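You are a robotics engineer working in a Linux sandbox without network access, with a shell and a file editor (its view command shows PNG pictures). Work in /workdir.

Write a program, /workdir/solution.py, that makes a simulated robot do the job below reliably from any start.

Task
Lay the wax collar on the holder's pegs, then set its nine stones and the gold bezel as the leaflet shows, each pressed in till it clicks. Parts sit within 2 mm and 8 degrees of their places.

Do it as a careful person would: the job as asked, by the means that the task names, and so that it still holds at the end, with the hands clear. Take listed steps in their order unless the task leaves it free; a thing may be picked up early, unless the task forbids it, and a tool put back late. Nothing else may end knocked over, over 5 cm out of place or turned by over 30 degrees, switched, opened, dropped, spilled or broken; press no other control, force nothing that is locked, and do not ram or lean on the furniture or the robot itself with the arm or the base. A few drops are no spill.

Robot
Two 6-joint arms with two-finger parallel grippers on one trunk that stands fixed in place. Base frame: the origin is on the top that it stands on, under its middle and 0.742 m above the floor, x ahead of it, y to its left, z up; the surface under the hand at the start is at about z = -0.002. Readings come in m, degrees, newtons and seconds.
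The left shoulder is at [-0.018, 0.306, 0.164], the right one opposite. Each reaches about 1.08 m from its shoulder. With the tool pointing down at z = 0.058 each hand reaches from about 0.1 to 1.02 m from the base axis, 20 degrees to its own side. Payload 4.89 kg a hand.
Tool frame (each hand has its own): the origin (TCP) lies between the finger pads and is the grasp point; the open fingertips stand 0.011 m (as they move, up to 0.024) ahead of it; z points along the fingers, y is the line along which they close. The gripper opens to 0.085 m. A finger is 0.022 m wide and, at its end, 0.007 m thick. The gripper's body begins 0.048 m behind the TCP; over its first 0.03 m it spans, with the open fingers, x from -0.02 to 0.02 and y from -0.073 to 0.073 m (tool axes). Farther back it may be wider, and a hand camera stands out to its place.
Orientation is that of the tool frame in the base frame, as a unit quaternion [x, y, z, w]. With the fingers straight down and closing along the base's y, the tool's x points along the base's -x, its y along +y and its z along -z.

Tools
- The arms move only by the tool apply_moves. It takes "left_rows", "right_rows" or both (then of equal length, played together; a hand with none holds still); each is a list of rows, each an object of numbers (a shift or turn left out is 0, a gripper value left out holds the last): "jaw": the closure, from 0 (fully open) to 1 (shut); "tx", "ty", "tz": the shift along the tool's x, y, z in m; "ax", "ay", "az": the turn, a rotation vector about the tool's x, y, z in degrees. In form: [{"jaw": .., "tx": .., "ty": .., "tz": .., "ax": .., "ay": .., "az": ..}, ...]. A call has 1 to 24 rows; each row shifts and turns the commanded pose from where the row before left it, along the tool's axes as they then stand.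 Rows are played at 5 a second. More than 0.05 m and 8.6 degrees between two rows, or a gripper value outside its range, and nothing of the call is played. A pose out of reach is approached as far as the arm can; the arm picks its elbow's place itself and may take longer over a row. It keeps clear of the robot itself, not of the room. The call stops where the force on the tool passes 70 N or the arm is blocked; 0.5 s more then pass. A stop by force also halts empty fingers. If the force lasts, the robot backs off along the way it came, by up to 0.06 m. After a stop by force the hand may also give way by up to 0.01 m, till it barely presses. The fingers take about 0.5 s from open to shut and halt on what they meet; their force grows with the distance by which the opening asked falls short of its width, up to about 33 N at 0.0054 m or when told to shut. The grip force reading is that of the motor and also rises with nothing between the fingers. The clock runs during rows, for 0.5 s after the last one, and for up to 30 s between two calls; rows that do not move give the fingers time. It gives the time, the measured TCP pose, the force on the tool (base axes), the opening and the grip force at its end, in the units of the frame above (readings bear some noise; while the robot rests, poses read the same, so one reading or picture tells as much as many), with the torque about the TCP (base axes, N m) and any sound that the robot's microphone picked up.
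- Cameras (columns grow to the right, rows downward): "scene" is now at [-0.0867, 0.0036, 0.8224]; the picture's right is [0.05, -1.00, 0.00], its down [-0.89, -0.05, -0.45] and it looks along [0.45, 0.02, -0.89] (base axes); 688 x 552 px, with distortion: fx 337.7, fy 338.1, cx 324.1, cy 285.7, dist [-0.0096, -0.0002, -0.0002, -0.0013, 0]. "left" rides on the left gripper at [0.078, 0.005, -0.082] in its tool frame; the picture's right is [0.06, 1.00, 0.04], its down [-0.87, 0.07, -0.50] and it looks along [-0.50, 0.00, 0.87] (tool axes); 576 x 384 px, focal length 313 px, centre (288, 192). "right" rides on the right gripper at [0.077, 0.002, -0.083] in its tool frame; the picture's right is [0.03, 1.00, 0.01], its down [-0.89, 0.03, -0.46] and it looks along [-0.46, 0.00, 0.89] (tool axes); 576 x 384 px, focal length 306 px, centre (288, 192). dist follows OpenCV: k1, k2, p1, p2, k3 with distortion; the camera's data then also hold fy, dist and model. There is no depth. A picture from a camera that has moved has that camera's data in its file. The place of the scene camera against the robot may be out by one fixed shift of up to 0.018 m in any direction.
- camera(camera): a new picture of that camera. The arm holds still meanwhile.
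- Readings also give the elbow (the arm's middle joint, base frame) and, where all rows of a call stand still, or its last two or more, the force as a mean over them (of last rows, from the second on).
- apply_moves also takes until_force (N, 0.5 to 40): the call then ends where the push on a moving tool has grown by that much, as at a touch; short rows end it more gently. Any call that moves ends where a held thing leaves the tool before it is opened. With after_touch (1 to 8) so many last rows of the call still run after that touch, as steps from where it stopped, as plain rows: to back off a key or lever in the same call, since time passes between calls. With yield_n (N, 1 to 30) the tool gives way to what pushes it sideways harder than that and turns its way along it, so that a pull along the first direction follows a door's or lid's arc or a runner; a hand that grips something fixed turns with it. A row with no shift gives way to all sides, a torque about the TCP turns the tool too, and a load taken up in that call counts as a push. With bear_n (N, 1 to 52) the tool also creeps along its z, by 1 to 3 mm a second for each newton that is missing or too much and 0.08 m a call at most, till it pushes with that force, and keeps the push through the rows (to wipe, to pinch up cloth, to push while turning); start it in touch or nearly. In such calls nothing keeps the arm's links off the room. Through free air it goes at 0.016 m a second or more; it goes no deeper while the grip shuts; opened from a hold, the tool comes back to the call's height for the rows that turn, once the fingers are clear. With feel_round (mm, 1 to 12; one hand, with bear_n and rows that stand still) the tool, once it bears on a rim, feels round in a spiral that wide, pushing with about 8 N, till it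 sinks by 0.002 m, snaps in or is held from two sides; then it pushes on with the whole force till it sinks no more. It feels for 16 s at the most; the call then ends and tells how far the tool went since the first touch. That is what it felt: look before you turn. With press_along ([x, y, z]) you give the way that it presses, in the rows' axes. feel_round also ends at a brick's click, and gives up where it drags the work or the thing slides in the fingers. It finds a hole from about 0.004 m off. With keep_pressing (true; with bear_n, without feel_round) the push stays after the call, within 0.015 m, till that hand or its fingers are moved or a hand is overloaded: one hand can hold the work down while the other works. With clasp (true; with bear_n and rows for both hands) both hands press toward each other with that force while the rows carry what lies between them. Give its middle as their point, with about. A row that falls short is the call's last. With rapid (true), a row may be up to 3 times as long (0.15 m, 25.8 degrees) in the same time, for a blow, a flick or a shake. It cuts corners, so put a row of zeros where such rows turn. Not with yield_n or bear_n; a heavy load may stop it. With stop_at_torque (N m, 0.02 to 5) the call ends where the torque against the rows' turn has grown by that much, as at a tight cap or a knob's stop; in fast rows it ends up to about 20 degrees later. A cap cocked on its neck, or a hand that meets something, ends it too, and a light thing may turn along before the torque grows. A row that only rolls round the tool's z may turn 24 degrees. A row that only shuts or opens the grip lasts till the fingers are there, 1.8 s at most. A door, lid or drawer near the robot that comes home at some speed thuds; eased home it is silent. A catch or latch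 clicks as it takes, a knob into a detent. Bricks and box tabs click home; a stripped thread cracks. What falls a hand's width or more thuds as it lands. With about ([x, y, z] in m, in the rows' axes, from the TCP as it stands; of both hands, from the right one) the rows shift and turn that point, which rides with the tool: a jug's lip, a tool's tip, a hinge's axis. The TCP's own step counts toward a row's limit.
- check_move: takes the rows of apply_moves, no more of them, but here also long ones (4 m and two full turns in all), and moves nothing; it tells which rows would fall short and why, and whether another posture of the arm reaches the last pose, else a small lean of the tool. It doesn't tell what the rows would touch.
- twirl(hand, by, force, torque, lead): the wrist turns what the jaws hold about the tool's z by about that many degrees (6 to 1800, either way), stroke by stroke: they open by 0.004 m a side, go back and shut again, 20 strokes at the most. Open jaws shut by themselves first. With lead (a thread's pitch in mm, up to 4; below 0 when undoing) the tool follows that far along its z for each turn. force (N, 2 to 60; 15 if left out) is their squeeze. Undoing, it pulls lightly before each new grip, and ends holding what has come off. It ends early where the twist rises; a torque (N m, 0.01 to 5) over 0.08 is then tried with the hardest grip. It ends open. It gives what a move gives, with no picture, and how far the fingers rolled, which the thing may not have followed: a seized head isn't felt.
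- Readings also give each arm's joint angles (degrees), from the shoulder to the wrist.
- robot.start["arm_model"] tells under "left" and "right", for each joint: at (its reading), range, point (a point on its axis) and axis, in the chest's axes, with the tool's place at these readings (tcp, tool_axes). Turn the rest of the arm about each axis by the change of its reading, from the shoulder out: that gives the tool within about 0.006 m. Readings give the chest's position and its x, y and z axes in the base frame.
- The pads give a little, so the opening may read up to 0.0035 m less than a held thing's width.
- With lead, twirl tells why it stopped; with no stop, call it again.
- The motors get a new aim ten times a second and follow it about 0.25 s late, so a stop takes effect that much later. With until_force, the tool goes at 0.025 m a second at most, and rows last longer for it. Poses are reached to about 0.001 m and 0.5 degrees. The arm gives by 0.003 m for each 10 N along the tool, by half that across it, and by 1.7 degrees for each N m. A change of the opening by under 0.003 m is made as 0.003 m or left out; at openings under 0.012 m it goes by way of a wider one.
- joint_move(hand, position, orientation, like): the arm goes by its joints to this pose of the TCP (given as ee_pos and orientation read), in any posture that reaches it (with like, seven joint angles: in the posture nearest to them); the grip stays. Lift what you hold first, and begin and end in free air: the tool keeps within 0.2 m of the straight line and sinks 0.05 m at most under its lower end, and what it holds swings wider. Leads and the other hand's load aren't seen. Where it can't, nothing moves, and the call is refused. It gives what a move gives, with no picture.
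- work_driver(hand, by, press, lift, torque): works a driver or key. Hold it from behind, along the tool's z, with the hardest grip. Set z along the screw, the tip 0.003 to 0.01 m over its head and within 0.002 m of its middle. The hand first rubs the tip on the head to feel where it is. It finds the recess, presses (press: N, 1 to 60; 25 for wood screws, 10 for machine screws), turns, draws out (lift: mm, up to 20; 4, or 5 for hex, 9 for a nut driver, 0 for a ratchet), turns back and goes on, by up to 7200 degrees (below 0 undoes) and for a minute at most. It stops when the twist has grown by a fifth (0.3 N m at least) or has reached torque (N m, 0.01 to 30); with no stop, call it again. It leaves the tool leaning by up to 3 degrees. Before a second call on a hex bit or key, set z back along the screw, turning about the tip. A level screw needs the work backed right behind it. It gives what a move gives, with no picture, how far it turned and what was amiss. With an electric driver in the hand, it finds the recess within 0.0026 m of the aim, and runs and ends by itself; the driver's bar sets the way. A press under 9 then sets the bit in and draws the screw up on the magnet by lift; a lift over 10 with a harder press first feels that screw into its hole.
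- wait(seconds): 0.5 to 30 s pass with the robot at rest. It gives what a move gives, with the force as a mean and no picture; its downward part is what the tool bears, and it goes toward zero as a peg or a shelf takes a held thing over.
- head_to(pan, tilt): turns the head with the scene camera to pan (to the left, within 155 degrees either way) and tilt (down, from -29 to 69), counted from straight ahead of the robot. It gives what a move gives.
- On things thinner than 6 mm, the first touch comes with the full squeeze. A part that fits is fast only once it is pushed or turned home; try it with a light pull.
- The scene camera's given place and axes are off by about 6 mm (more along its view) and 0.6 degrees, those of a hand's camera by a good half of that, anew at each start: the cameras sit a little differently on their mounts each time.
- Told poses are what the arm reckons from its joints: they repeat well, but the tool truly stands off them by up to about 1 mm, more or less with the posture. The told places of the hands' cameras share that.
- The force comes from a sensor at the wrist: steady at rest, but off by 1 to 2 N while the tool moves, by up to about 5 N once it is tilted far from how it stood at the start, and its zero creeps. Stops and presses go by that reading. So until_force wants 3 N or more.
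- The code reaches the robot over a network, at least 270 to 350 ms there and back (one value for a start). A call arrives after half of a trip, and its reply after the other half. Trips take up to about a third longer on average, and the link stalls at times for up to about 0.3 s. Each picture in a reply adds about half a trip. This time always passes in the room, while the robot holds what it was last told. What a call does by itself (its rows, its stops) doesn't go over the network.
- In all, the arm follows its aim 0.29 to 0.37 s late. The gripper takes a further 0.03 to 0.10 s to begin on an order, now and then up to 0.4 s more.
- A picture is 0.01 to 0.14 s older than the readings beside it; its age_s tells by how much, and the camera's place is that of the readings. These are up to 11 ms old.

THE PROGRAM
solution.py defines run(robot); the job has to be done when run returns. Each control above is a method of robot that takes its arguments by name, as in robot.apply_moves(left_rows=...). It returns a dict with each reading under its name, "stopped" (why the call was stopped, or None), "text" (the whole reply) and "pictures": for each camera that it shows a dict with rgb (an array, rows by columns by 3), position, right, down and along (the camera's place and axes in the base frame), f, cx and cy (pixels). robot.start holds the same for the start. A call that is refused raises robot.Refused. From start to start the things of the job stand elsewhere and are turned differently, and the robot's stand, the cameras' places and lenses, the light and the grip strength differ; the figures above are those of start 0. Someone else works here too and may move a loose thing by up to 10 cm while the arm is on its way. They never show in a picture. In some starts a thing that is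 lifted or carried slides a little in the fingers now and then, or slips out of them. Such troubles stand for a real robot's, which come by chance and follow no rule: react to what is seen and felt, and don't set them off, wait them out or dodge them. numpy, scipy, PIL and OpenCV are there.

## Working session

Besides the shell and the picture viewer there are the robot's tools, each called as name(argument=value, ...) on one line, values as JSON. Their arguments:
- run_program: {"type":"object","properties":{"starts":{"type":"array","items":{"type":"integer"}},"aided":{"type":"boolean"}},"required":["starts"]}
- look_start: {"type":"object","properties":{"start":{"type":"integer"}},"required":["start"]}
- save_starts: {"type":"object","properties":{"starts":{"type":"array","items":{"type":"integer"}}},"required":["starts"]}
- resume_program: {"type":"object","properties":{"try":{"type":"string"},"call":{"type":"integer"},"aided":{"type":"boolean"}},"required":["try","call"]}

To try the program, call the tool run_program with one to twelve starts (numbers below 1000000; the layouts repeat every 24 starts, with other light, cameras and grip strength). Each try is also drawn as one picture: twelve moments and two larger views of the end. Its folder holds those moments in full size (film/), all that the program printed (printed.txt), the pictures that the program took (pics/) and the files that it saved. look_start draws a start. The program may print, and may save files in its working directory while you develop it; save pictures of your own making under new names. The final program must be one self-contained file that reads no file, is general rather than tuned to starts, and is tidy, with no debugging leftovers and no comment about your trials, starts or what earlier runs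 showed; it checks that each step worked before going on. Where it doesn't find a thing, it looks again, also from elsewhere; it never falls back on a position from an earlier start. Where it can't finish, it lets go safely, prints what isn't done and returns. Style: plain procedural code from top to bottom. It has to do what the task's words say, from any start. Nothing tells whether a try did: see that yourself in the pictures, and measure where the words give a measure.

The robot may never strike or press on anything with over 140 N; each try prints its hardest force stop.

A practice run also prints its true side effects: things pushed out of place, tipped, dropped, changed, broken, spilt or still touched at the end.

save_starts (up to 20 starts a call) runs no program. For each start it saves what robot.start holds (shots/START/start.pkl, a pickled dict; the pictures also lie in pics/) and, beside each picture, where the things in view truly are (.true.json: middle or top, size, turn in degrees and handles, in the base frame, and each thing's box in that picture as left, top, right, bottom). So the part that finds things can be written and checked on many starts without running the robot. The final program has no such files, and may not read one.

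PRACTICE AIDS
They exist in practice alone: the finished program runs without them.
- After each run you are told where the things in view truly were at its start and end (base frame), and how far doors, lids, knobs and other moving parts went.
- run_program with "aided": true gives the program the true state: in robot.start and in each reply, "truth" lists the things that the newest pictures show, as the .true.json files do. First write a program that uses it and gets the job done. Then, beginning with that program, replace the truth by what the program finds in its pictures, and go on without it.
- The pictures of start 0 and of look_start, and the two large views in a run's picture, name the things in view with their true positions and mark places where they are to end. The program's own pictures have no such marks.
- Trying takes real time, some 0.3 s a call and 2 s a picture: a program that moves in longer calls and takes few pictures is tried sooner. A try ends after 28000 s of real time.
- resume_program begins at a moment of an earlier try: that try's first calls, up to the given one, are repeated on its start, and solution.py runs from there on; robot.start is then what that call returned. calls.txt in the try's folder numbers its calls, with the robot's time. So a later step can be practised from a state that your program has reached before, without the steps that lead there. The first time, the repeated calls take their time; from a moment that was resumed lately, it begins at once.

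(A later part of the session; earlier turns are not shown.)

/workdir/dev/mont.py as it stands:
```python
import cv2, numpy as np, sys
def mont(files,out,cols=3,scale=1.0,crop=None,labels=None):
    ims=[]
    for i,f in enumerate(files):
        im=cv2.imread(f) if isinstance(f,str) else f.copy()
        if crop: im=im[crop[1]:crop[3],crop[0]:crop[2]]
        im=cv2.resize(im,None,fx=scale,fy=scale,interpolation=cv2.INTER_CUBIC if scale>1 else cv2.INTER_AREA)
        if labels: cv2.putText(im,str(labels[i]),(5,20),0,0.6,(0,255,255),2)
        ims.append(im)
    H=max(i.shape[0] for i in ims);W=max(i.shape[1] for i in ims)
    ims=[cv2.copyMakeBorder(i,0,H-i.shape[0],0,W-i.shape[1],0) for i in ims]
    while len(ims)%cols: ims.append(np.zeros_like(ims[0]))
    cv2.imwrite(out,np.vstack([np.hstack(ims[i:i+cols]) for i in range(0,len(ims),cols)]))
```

View /workdir/view/sc0.png

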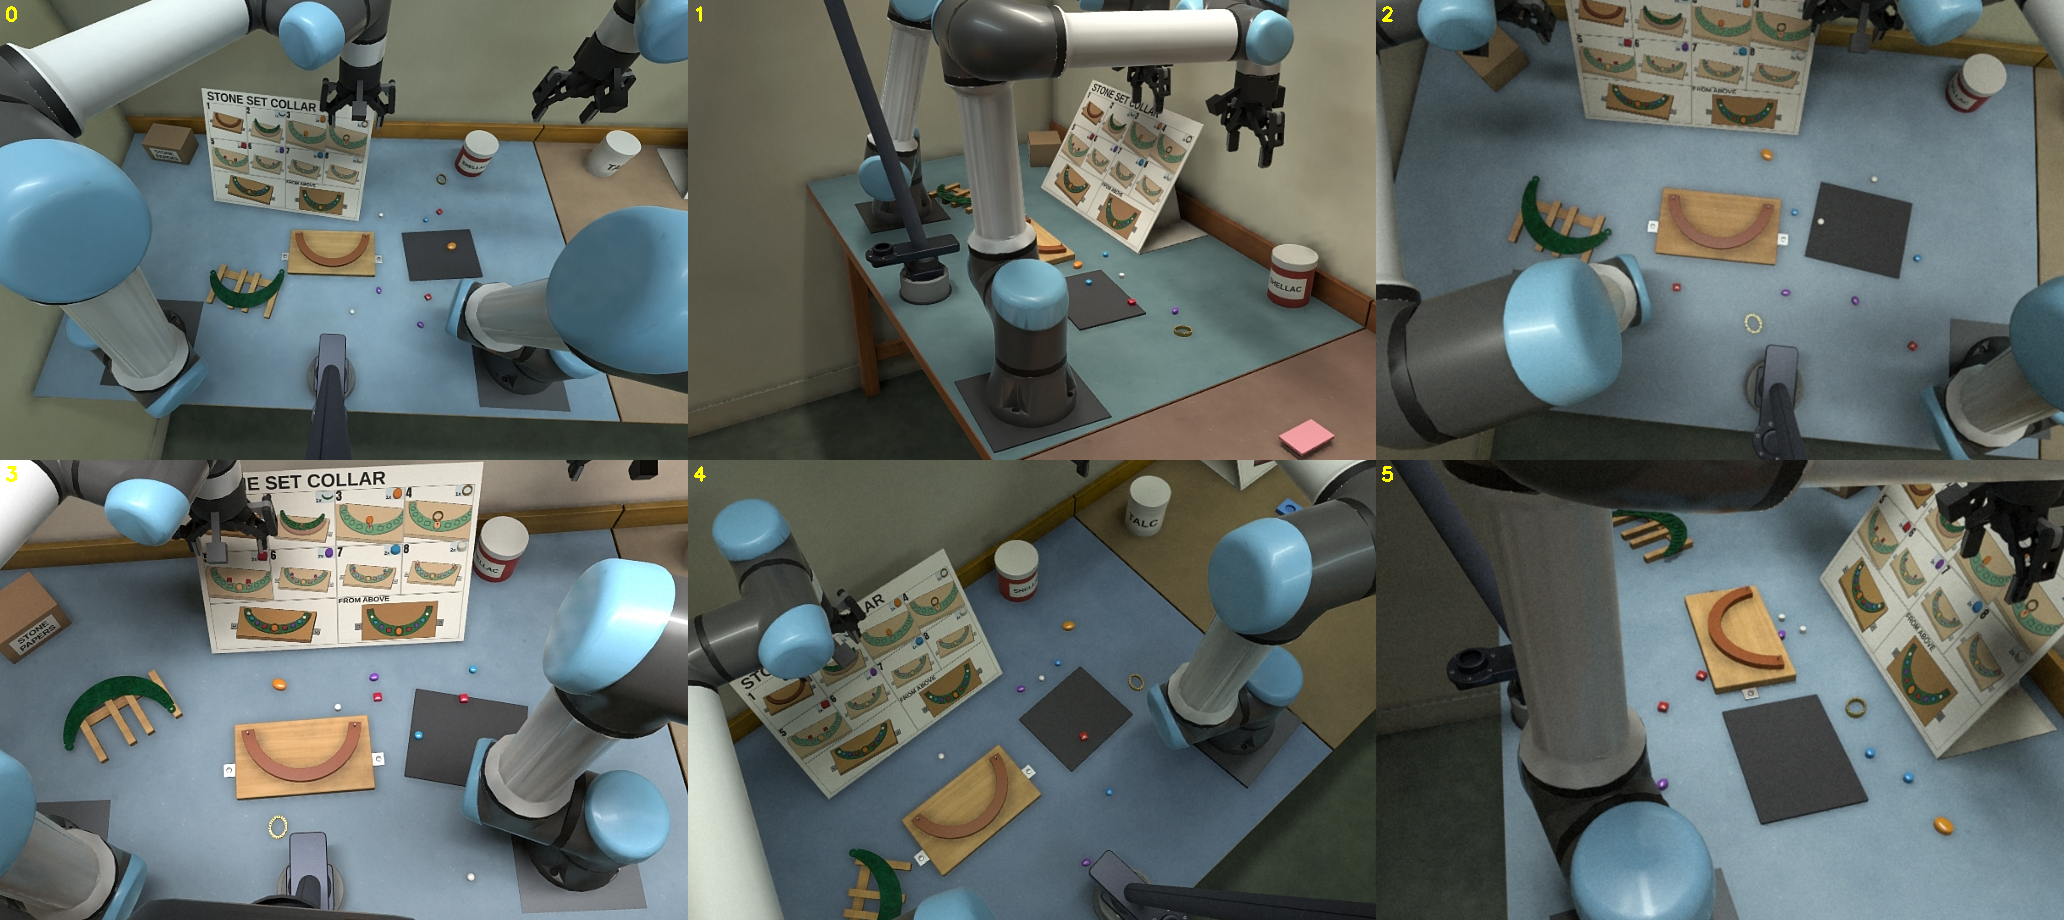

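View /workdir/view/sc1.png

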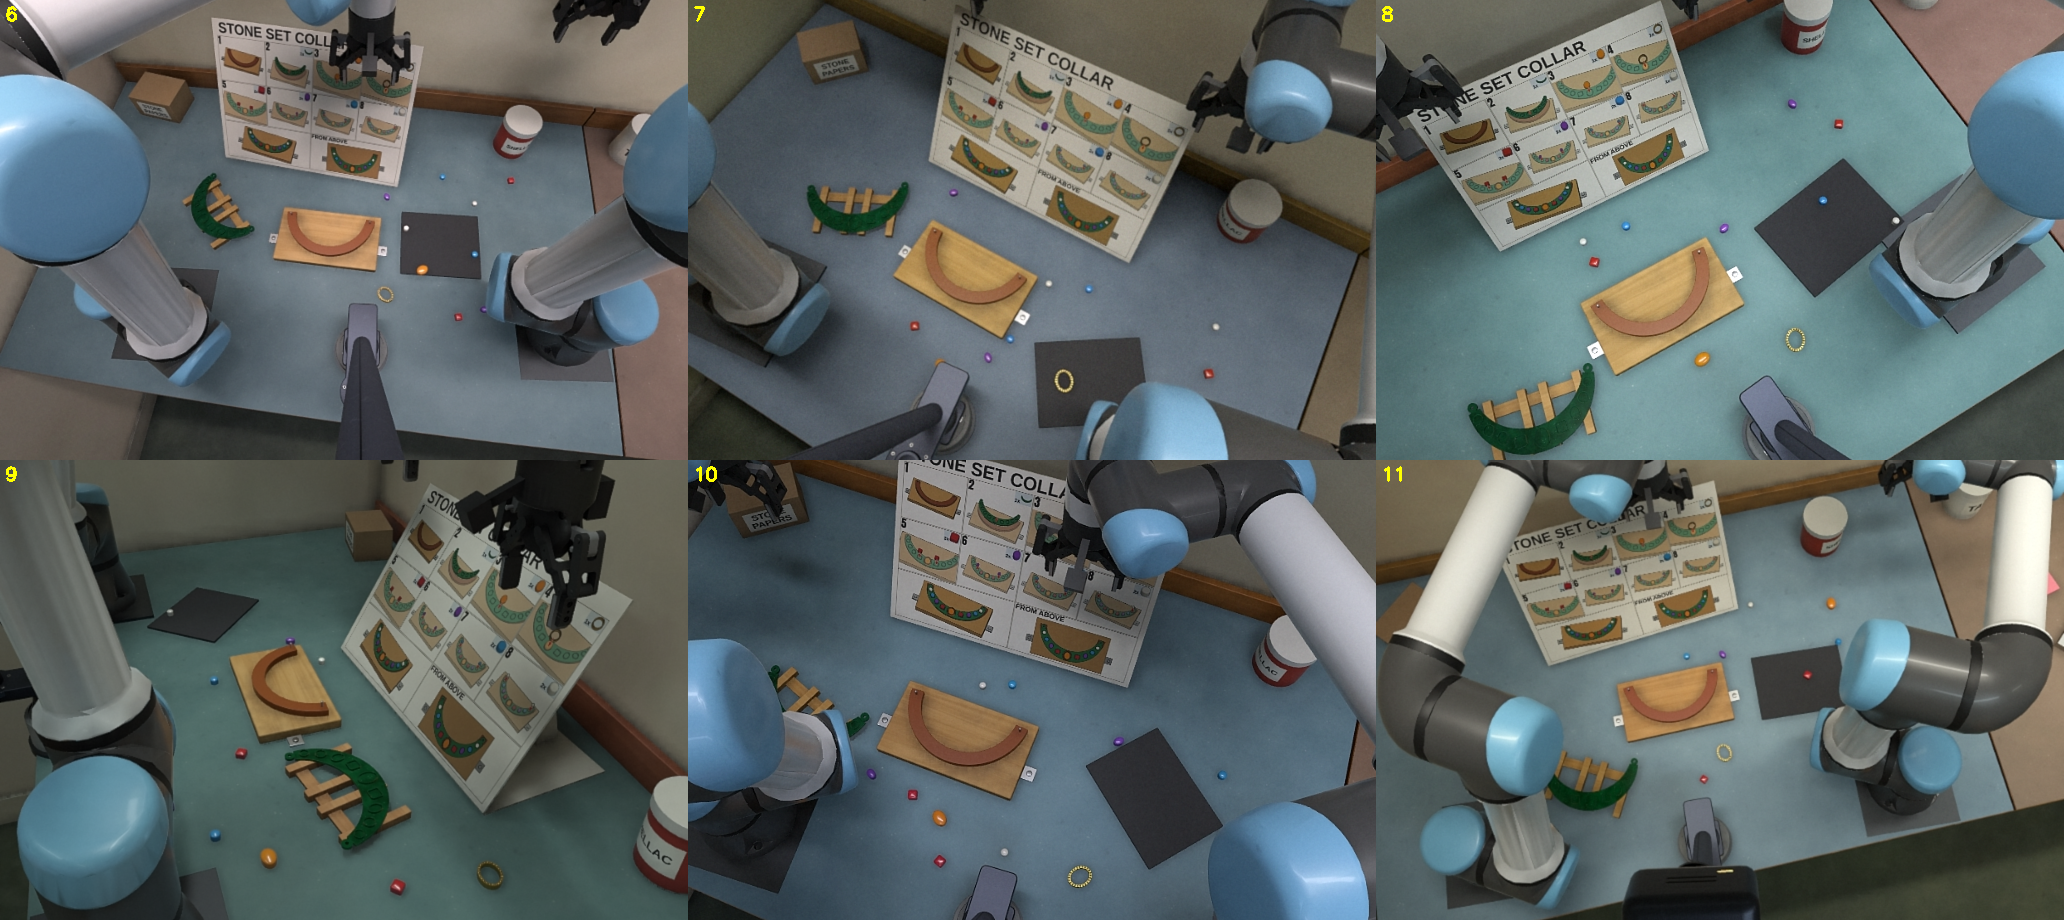

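View /workdir/view/sc2.png

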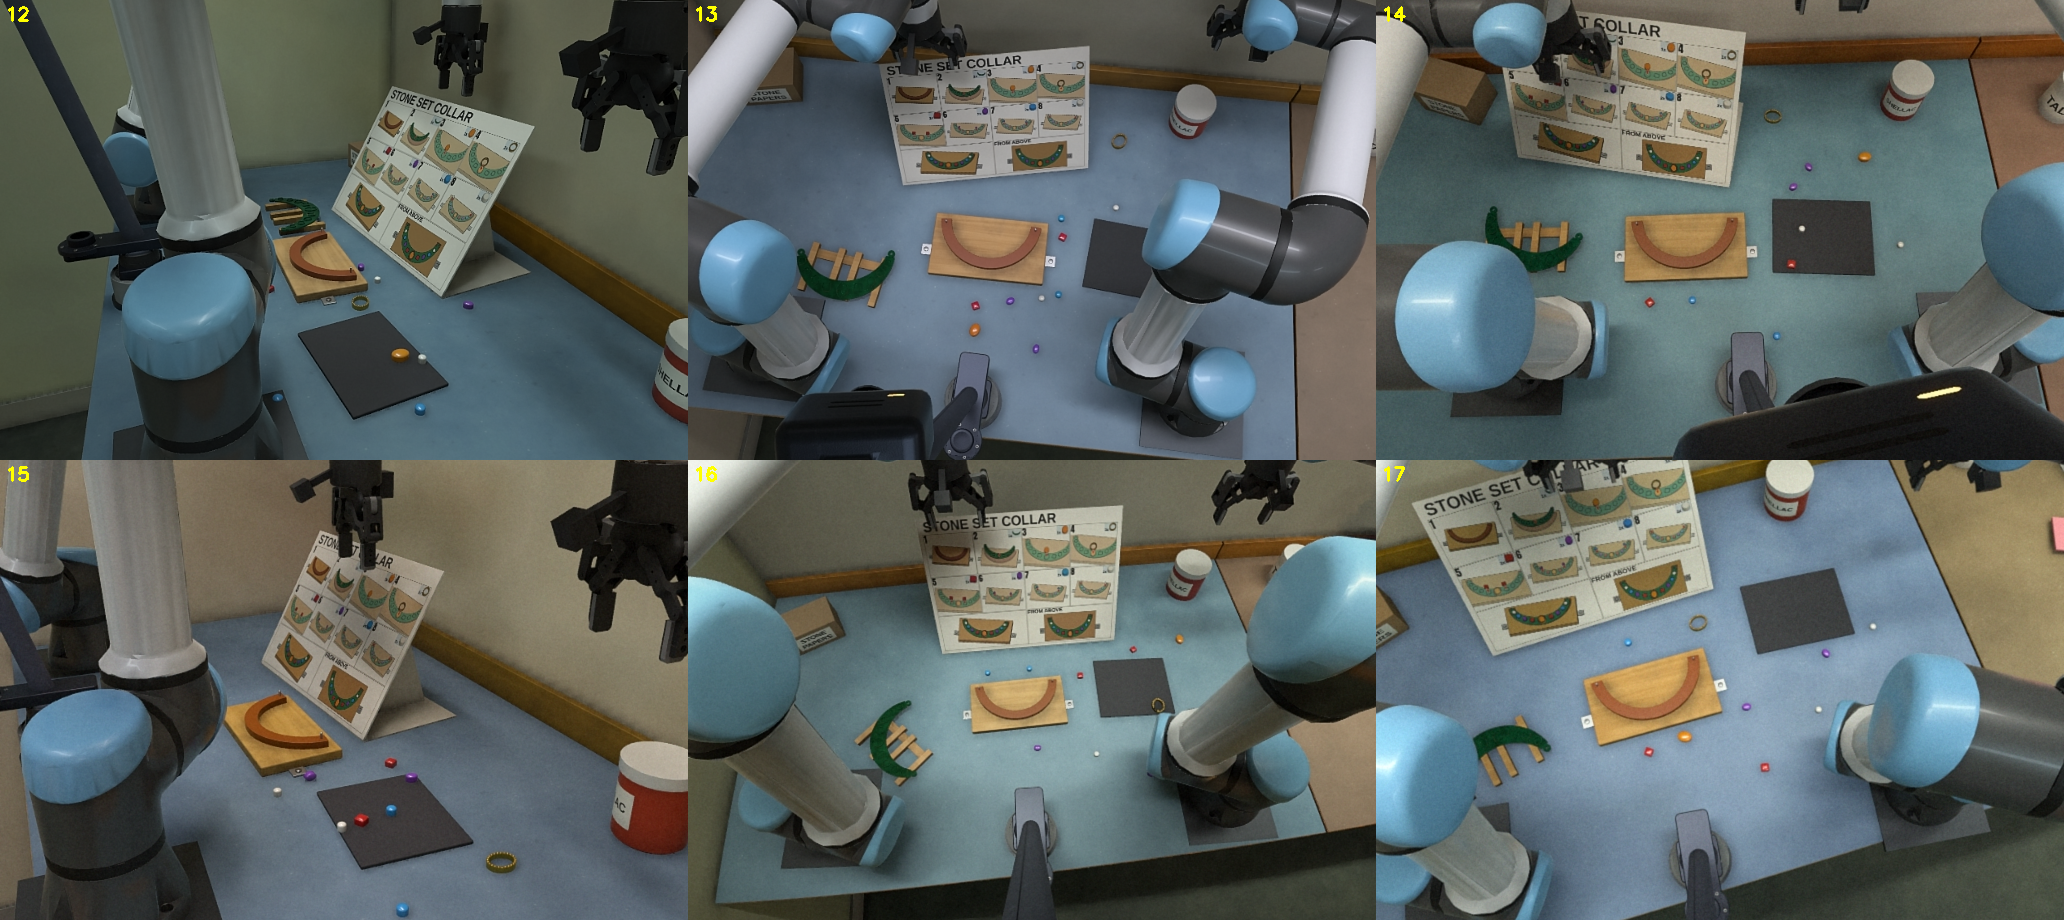

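View /workdir/view/sc3.png

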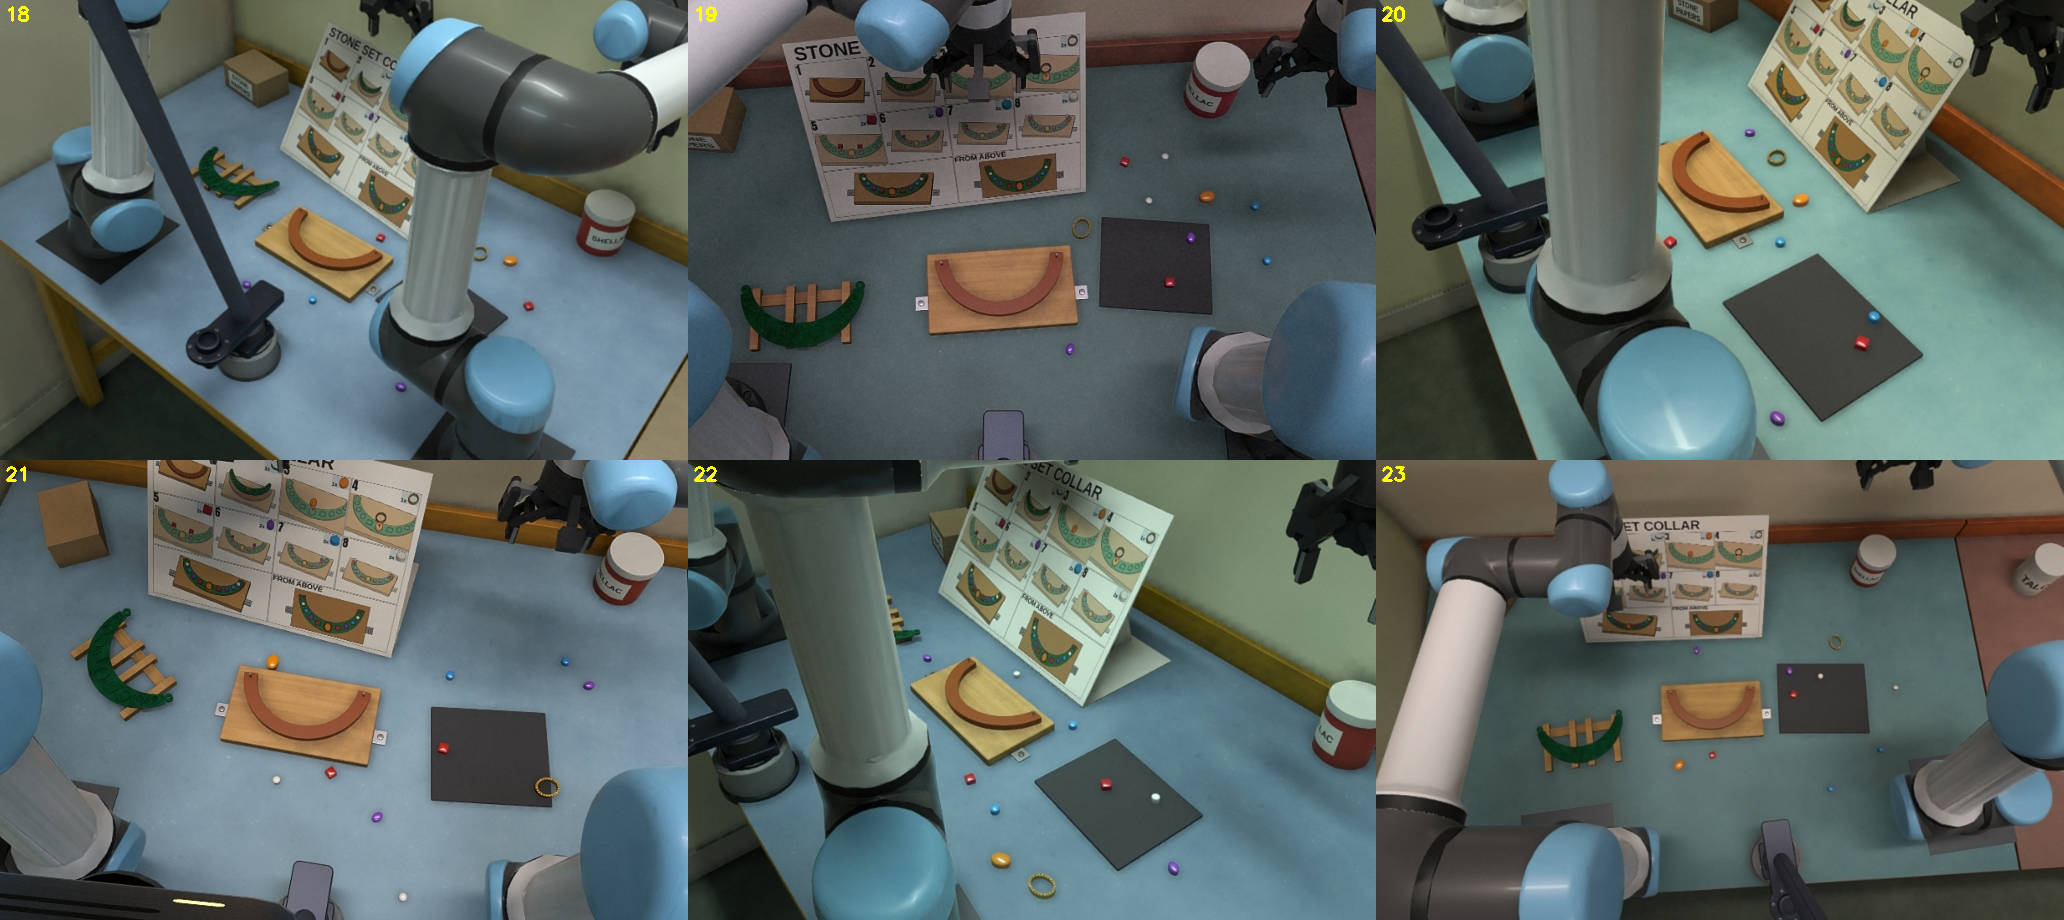

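look_start(start=3)

```text
clock: 0.0
left_ee_pos: [0.4644, 0.0988, 0.2646]
left_orientation: [0.0, 1.0, 0.0, 0.0]
left_ft_force: [0.0, 0.0, 0.0]
left_wrist_torque: [0.0, 0.0, 0.0]
left_opening: 0.0851
left_gripper_force: 0.1
left_joint angles: [23.4, 2.0, 0.0, 100.1, 102.2, 90.0, 23.4]
left_elbow: [0.0709, 0.4081, 0.5891]
right_ee_pos: [0.578, -0.4765, 0.2605]
right_orientation: [0.0, 1.0, 0.0, 0.0]
right_ft_force: [0.0, 0.0, 0.0]
right_wrist_torque: [0.0, 0.0, 0.0]
right_opening: 0.0851
right_gripper_force: 0.1
right_joint angles: [-21.1, 2.8, 0.0, 99.8, 102.7, 90.0, -21.1]
right_elbow: [0.0819, -0.4211, 0.589]
chest position: [0.0001, -0.0001, 0.1638]
chest axes: [[1.0, -0.0001, 0.0], [0.0001, 1.0, 0.0], [0.0, 0.0, 1.0]]
pictures: runs/003_start3/pics/000_scene.png, runs/003_start3/pics/000_right.png, runs/003_start3/pics/000_left.png
```

```bash
cd /workdir && python3 - <<'E'
import json,glob,pickle,numpy as np
for i in list(range(20,32)):
    try: t=json.load(open(f'/workdir/shots/{i}/pics/000_scene.true.json'))
    except Exception as e: print(i,e); continue
    print('---',i)
    for th in t['things']:
        if 'jar' in th['name'] or i>25: continue
        print('  ',th['name'],th['centre'],th['size'],th['yaw'],th['tilt'],th['foot_top_z'])
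for i in range(32):
    s=pickle.load(open(f'shots/{i}/start.pkl','rb'))
    p=s['pictures']
    print(i,s['left_ee_pos'],s['right_ee_pos'],'scene',p['scene']['position'],p['scene']['f'],p['scene']['rgb'].shape,p['scene'].get('model'),s.get('head pan, tilt'),p['left']['f'],p['right']['f'],p['left']['rgb'].shape,p['left'].get('dist'))
E
```

```text
--- 20
   large oval stone [0.41, -0.068, -0.004] [0.019, 0.026, 0.012] -88.0 0 [-0.01, 0.003]
   square stone [0.196, -0.059, -0.004] [0.015, 0.015, 0.011] 24.0 0 [-0.01, 0.001]
   square stone [0.332, -0.33, 0.002] [0.015, 0.015, 0.011] 37.0 0 [-0.004, 0.007]
   small oval stone [0.425, 0.122, -0.004] [0.013, 0.017, 0.011] 64.0 0 [-0.01, 0.001]
   small oval stone [0.192, -0.367, -0.004] [0.013, 0.017, 0.011] -153.0 0 [-0.01, 0.001]
   round stone [0.369, -0.305, 0.002] [0.014, 0.014, 0.011] -55.0 0 [-0.004, 0.007]
   round stone [0.336, -0.132, -0.004] [0.014, 0.014, 0.011] 175.0 0 [-0.01, 0.001]
   beaded bezel [0.432, 0.041, -0.006] [0.03, 0.037, 0.008] 134.0 0 [-0.01, -0.002]
   leaflet [0.581, 0.058, 0.116] [0.397, 0.182, 0.251] -92.0 0 [-0.01, 0.241]
   stone sorting board [0.303, -0.283, -0.007] [0.204, 0.16, 0.006] -84.0 0 [-0.01, -0.004]
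   stone paper carton [0.551, 0.568, 0.026] [0.13, 0.095, 0.072] -69.0 0 [-0.01, 0.062]
--- 21
   wax collar model [0.36, 0.377, 0.014] [0.201, 0.106, 0.007] -142.0 0 [0.01, 0.017]
   large oval stone [0.411, 0.132, 0.003] [0.019, 0.026, 0.012] 87.0 0 [-0.003, 0.01]
   square stone [0.235, 0.004, 0.003] [0.015, 0.015, 0.011] -48.0 0 [-0.003, 0.008]
   square stone [0.301, -0.164, 0.009] [0.015, 0.015, 0.011] 173.0 0 [0.003, 0.014]
   small oval stone [0.177, -0.076, 0.003] [0.013, 0.017, 0.011] -140.0 0 [-0.003, 0.008]
   small oval stone [0.452, -0.392, 0.003] [0.013, 0.017, 0.011] -167.0 0 [-0.003, 0.008]
   round stone [0.433, -0.163, 0.003] [0.014, 0.014, 0.011] 48.0 0 [-0.003, 0.008]
   round stone [0.491, -0.353, 0.003] [0.014, 0.014, 0.011] 142.0 0 [-0.003, 0.008]
   small round stone [0.21, 0.085, 0.003] [0.012, 0.012, 0.011] 19.0 0 [-0.003, 0.008]
   small round stone [0.066, -0.128, 0.003] [0.012, 0.012, 0.011] 40.0 0 [-0.003, 0.008]
   beaded bezel [0.263, -0.327, 0.007] [0.03, 0.037, 0.008] -166.0 0 [0.003, 0.011]
   leaflet [0.58, 0.143, 0.137] [0.441, 0.202, 0.279] -98.0 0 [-0.003, 0.276]
   stone sorting board [0.304, -0.238, 0.0] [0.185, 0.157, 0.006] -84.0 0 [-0.003, 0.003]
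   model rest [0.36, 0.375, 0.004] [0.162, 0.103, 0.013] -129.0 0 [-0.003, 0.01]
--- 22
   wax collar model [0.282, 0.279, 0.012] [0.192, 0.102, 0.007] -86.0 0 [0.008, 0.015]
   large oval stone [0.22, -0.322, 0.0] [0.019, 0.025, 0.012] 42.0 0 [-0.006, 0.006]
   square stone [0.405, -0.293, 0.005] [0.014, 0.014, 0.01] -27.0 0 [0.0, 0.011]
   square stone [0.251, -0.176, 0.0] [0.014, 0.014, 0.01] -99.0 0 [-0.006, 0.005]
   small oval stone [0.32, 0.124, 0.0] [0.012, 0.017, 0.01] -158.0 0 [-0.006, 0.005]
   small oval stone [0.397, -0.447, 0.0] [0.012, 0.017, 0.01] -12.0 0 [-0.006, 0.005]
   round stone [0.254, -0.245, 0.0] [0.013, 0.013, 0.01] -68.0 0 [-0.006, 0.005]
   round stone [0.439, -0.161, 0.0] [0.013, 0.013, 0.01] 139.0 0 [-0.006, 0.005]
   small round stone [0.43, -0.003, 0.0] [0.011, 0.011, 0.01] -128.0 0 [-0.006, 0.005]
   small round stone [0.448, -0.35, 0.005] [0.011, 0.011, 0.01] 179.0 0 [0.0, 0.011]
   beaded bezel [0.244, -0.381, -0.002] [0.029, 0.035, 0.008] 22.0 0 [-0.006, 0.002]
   leaflet [0.558, 0.103, 0.138] [0.453, 0.208, 0.286] -84.0 0 [-0.006, 0.281]
   stone sorting board [0.407, -0.316, -0.003] [0.185, 0.152, 0.006] -87.0 0 [-0.006, 0.0]
--- 23
   wax collar model [0.299, 0.372, 0.016] [0.188, 0.099, 0.006] -85.0 0 [0.013, 0.02]
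   large oval stone [0.218, 0.173, 0.005] [0.018, 0.024, 0.012] -139.0 0 [-0.001, 0.011]
   square stone [0.338, -0.099, 0.01] [0.014, 0.014, 0.01] -31.0 0 [0.005, 0.015]
   square stone [0.23, 0.099, 0.005] [0.014, 0.014, 0.01] 10.0 0 [-0.001, 0.01]
   small oval stone [0.474, 0.102, 0.005] [0.012, 0.016, 0.01] 79.0 0 [-0.001, 0.01]
   small oval stone [0.394, -0.099, 0.01] [0.012, 0.016, 0.01] 84.0 0 [0.005, 0.015]
   round stone [0.122, -0.142, 0.005] [0.013, 0.013, 0.01] 160.0 0 [-0.001, 0.01]
   round stone [0.19, -0.268, 0.005] [0.013, 0.013, 0.01] 90.0 0 [-0.001, 0.01]
   small round stone [0.372, -0.166, 0.01] [0.011, 0.011, 0.01] -38.0 0 [0.005, 0.015]
   small round stone [0.323, -0.332, 0.005] [0.011, 0.011, 0.01] -143.0 0 [-0.001, 0.01]
   beaded bezel [0.449, -0.219, 0.003] [0.028, 0.035, 0.007] 103.0 0 [-0.001, 0.007]
   leaflet [0.598, 0.14, 0.127] [0.404, 0.185, 0.255] -96.0 0 [-0.001, 0.254]
   model rest [0.295, 0.375, 0.006] [0.162, 0.104, 0.014] -90.0 0 [-0.001, 0.013]
   stone paper carton [0.677, 0.57, 0.036] [0.127, 0.085, 0.073] -126.0 0 [-0.001, 0.073]
--- 24
   wax collar model [0.194, 0.22, 0.015] [0.189, 0.1, 0.007] -87.0 0 [0.012, 0.018]
   large oval stone [0.338, -0.301, 0.01] [0.018, 0.025, 0.012] 32.0 0 [0.004, 0.016]
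   square stone [0.198, -0.231, 0.003] [0.014, 0.014, 0.01] -154.0 0 [-0.002, 0.009]
   square stone [0.449, -0.284, 0.003] [0.014, 0.014, 0.01] -54.0 0 [-0.002, 0.009]
   small oval stone [0.209, -0.11, 0.003] [0.012, 0.016, 0.01] 107.0 0 [-0.002, 0.009]
   small oval stone [0.128, -0.207, 0.003] [0.012, 0.016, 0.01] -35.0 0 [-0.002, 0.009]
   round stone [0.421, -0.243, 0.003] [0.013, 0.013, 0.01] -153.0 0 [-0.002, 0.009]
   small round stone [0.429, -0.12, 0.003] [0.011, 0.011, 0.01] -3.0 0 [-0.002, 0.009]
   beaded bezel [0.564, -0.302, 0.002] [0.028, 0.035, 0.007] 96.0 0 [-0.002, 0.006]
   leaflet [0.527, 0.138, 0.13] [0.416, 0.191, 0.263] -97.0 0 [-0.002, 0.261]
   stone sorting board [0.318, -0.275, 0.001] [0.187, 0.139, 0.006] -84.0 0 [-0.002, 0.004]
--- 25
   wax collar model [0.23, 0.419, 0.015] [0.19, 0.1, 0.007] -44.0 0 [0.011, 0.018]
   large oval stone [0.338, -0.035, 0.003] [0.018, 0.025, 0.012] 125.0 0 [-0.002, 0.009]
   square stone [0.362, -0.231, 0.008] [0.014, 0.014, 0.01] 180.0 0 [0.003, 0.014]
   square stone [0.258, 0.282, 0.003] [0.014, 0.014, 0.01] -4.0 0 [-0.002, 0.008]
   small oval stone [0.429, -0.288, 0.003] [0.012, 0.016, 0.01] 123.0 0 [-0.002, 0.008]
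   small oval stone [0.109, -0.128, 0.003] [0.012, 0.016, 0.01] -92.0 0 [-0.002, 0.008]
   round stone [0.32, -0.124, 0.008] [0.013, 0.013, 0.01] -19.0 0 [0.003, 0.014]
   round stone [0.419, -0.016, 0.003] [0.013, 0.013, 0.01] -154.0 0 [-0.002, 0.008]
   small round stone [0.403, -0.119, 0.003] [0.011, 0.011, 0.01] 135.0 0 [-0.002, 0.008]
   small round stone [0.16, 0.08, 0.003] [0.011, 0.011, 0.01] -103.0 0 [-0.002, 0.008]
   beaded bezel [0.403, -0.355, 0.001] [0.028, 0.035, 0.007] -123.0 0 [-0.002, 0.005]
   leaflet [0.571, 0.193, 0.141] [0.454, 0.208, 0.287] -85.0 0 [-0.002, 0.284]
   stone sorting board [0.301, -0.171, 0.0] [0.197, 0.148, 0.006] -91.0 0 [-0.002, 0.003]
--- 26
--- 27
--- 28
29 [Errno 2] No such file or directory: '/workdir/shots/29/pics/000_scene.true.json'
--- 30
--- 31
0 [0.474, -0.0285, 0.2914] [0.4639, -0.425, 0.3346] scene [-0.0867  0.0036  0.8224] 337.7 (552, 688, 3) radial [2.9, 63.4] 313.2 306.1 (384, 576, 3) None
1 [0.5576, 0.0654, 0.3195] [0.5276, -0.3324, 0.335] scene [-0.33   -1.3606  0.8201] 755.3 (552, 688, 3) radial None 314.6 287.2 (384, 576, 3) None
2 [0.4925, 0.4674, 0.2901] [0.5595, -0.0376, 0.2812] scene [0.0637 0.1013 1.0566] 549.9 (552, 688, 3) radial None 313.6 281.7 (384, 576, 3) None
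3 [0.4644, 0.0988, 0.2646] [0.578, -0.4765, 0.2605] scene [-0.1054 -0.0247  1.091 ] 672.9 (552, 688, 3) radial None 292.9 274.1 (384, 576, 3) None
4 [0.5524, 0.0985, 0.3358] [0.5422, -0.5112, 0.3089] scene [0.0325 0.1931 1.1375] 600.4 (552, 688, 3) radial None 269.0 315.2 (384, 576, 3) None
5 [0.5323, 0.1784, 0.2699] [0.5265, -0.1933, 0.2586] scene [ 0.0267 -0.6921  0.7164] 660.4 (552, 688, 3) radial None 315.5 269.4 (384, 576, 3) None
6 [0.4746, 0.0071, 0.2583] [0.5447, -0.3918, 0.3142] scene [-0.0927  0.0033  0.8178] 380.1 (552, 688, 3) radial [2.8, 67.1] 303.7 290.5 (384, 576, 3) None
7 [0.5656, 0.2227, 0.3221] [0.4978, -0.2586, 0.3193] scene [-0.0331 -0.1614  1.0274] 572.2 (552, 688, 3) radial None 296.3 262.4 (384, 576, 3) None
8 [0.5311, 0.1787, 0.3306] [0.5435, -0.27, 0.2454] scene [0.0294 0.0935 1.0296] 644.1 (552, 688, 3) radial None 255.4 281.4 (384, 576, 3) None
9 [0.5537, 0.0911, 0.3183] [0.514, -0.3506, 0.3124] scene [ 0.1223 -0.851   0.642 ] 658.9 (552, 688, 3) radial None 259.3 316.8 (384, 576, 3) None
10 [0.4464, 0.5009, 0.2731] [0.4741, -0.0048, 0.2615] scene [-0.0745 -0.0702  1.0603] 660.8 (552, 688, 3) radial None 303.3 315.4 (384, 576, 3) None
11 [0.561, -0.0077, 0.3254] [0.56, -0.4944, 0.2743] scene [-0.1181 -0.0413  1.4312] 700.1 (552, 688, 3) radial None 278.6 259.6 (384, 576, 3) None
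12 [0.6398, 0.0984, 0.2915] [0.5272, -0.4372, 0.3105] scene [ 0.0504 -0.8601  0.4762] 527.2 (552, 688, 3) radial None 301.8 267.5 (384, 576, 3) None
13 [0.5421, 0.1444, 0.3167] [0.6543, -0.4117, 0.2943] scene [-0.1349 -0.1169  1.42  ] 718.6 (552, 688, 3) radial None 253.6 296.8 (384, 576, 3) None
14 [0.4861, 0.2805, 0.253] [0.5434, -0.1407, 0.3243] scene [-0.0979  0.0569  1.0443] 572.5 (552, 688, 3) radial None 267.6 260.4 (384, 576, 3) None
15 [0.4666, -0.0856, 0.2792] [0.5398, -0.5901, 0.3015] scene [ 0.0886 -1.0606  0.5114] 693.5 (552, 688, 3) radial None 309.7 308.8 (384, 576, 3) None
16 [0.5499, 0.1118, 0.3163] [0.5328, -0.4493, 0.3151] scene [-0.0886 -0.0044  0.821 ] 380.4 (552, 688, 3) radial [-3.5, 64.5] 277.5 256.6 (384, 576, 3) None
17 [0.5563, 0.0748, 0.3362] [0.4812, -0.4728, 0.3087] scene [-0.061  -0.0249  1.1034] 614.1 (552, 688, 3) radial None 267.0 312.3 (384, 576, 3) None
18 [0.5535, 0.0917, 0.3196] [0.5733, -0.359, 0.2744] scene [-0.5439 -0.5826  1.0274] 755.3 (552, 688, 3) radial None 257.1 265.7 (384, 576, 3) None
19 [0.4739, 0.0253, 0.2669] [0.4782, -0.4012, 0.2523] scene [-0.0557 -0.0149  1.0357] 683.4 (552, 688, 3) radial None 253.9 309.1 (384, 576, 3) None
20 [0.6094, 0.2617, 0.2462] [0.5734, -0.2306, 0.2421] scene [-0.0228 -0.6634  0.6452] 629.6 (552, 688, 3) radial None 269.3 298.9 (384, 576, 3) None
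21 [0.5374, 0.1647, 0.3394] [0.5054, -0.2429, 0.2923] scene [-0.1188 -0.0509  1.0586] 699.5 (552, 688, 3) radial None 284.9 258.4 (384, 576, 3) None
22 [0.5558, 0.0764, 0.3365] [0.5655, -0.4443, 0.3416] scene [-0.0024 -0.7864  0.6991] 643.6 (552, 688, 3) radial None 303.2 292.2 (384, 576, 3) None
23 [0.5138, 0.2242, 0.2542] [0.638, -0.2884, 0.3052] scene [0.0539 0.1159 1.104 ] 494.0 (552, 688, 3) radial None 309.3 253.1 (384, 576, 3) None
24 [0.4748, -0.0145, 0.2903] [0.451, -0.4857, 0.3045] scene [-0.0865  0.0108  0.8231] 313.6 (552, 688, 3) radial [8.4, 62.8] 266.3 294.0 (384, 576, 3) None
25 [0.5504, 0.1092, 0.3067] [0.5594, -0.35, 0.295] scene [ 0.0061 -0.139   1.0667] 500.6 (552, 688, 3) radial None 318.0 270.6 (384, 576, 3) None
26 [0.5002, 0.4373, 0.2915] [0.5558, -0.0748, 0.2644] scene [ 0.0683 -0.0575  1.0344] 504.2 (552, 688, 3) radial None 264.4 296.4 (384, 576, 3) None
27 [0.5551, 0.0825, 0.3466] [0.5057, -0.4082, 0.2762] scene [-0.0214 -0.1186  1.0438] 584.8 (552, 688, 3) radial None 294.7 271.2 (384, 576, 3) None
28 [0.5594, 0.0462, 0.251] [0.4701, -0.3054, 0.2882] scene [ 0.0375 -0.1899  1.0525] 597.4 (552, 688, 3) radial None 271.0 298.1 (384, 576, 3) None
29 [0.6003, 0.175, 0.2487] [0.4875, -0.2784, 0.3556] scene [-0.0318 -0.7578  0.5265] 599.1 (552, 688, 3) radial None 286.3 257.5 (384, 576, 3) None
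30 [0.5581, 0.0579, 0.3258] [0.4918, -0.4538, 0.2723] scene [-0.0345  0.0452  1.0842] 599.5 (552, 688, 3) radial None 261.2 268.3 (384, 576, 3) None
31 [0.5319, 0.1785, 0.2996] [0.5708, -0.2905, 0.2445] scene [0.0049 0.0307 1.0419] 488.4 (552, 688, 3) radial None 261.2 261.5 (384, 576, 3) None
```

View /workdir/runs/003_start3/pics/000_scene.png

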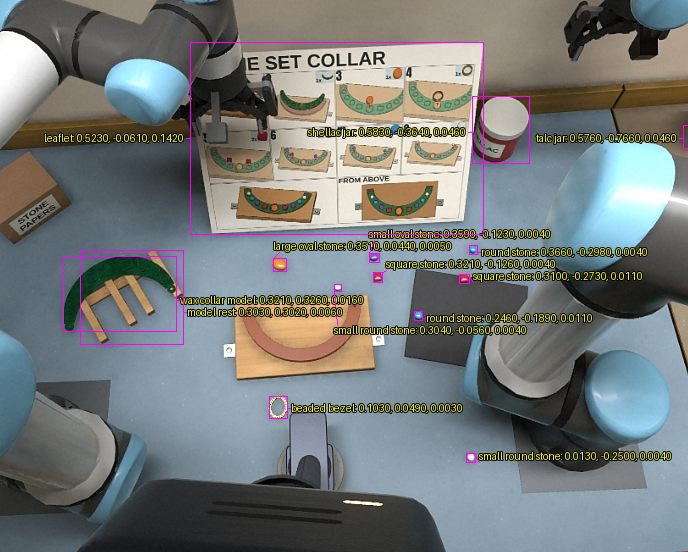

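```bash
cd /workdir/dev && python3 -c "
from mont import *
r=range(12)
mont([cv2.rotate(cv2.imread(f'../shots/{i}/pics/000_left.png'),cv2.ROTATE_180) for i in r],f'../view/l0.png',3,1.0,labels=list(r))
"
```

```text
(no output)
```

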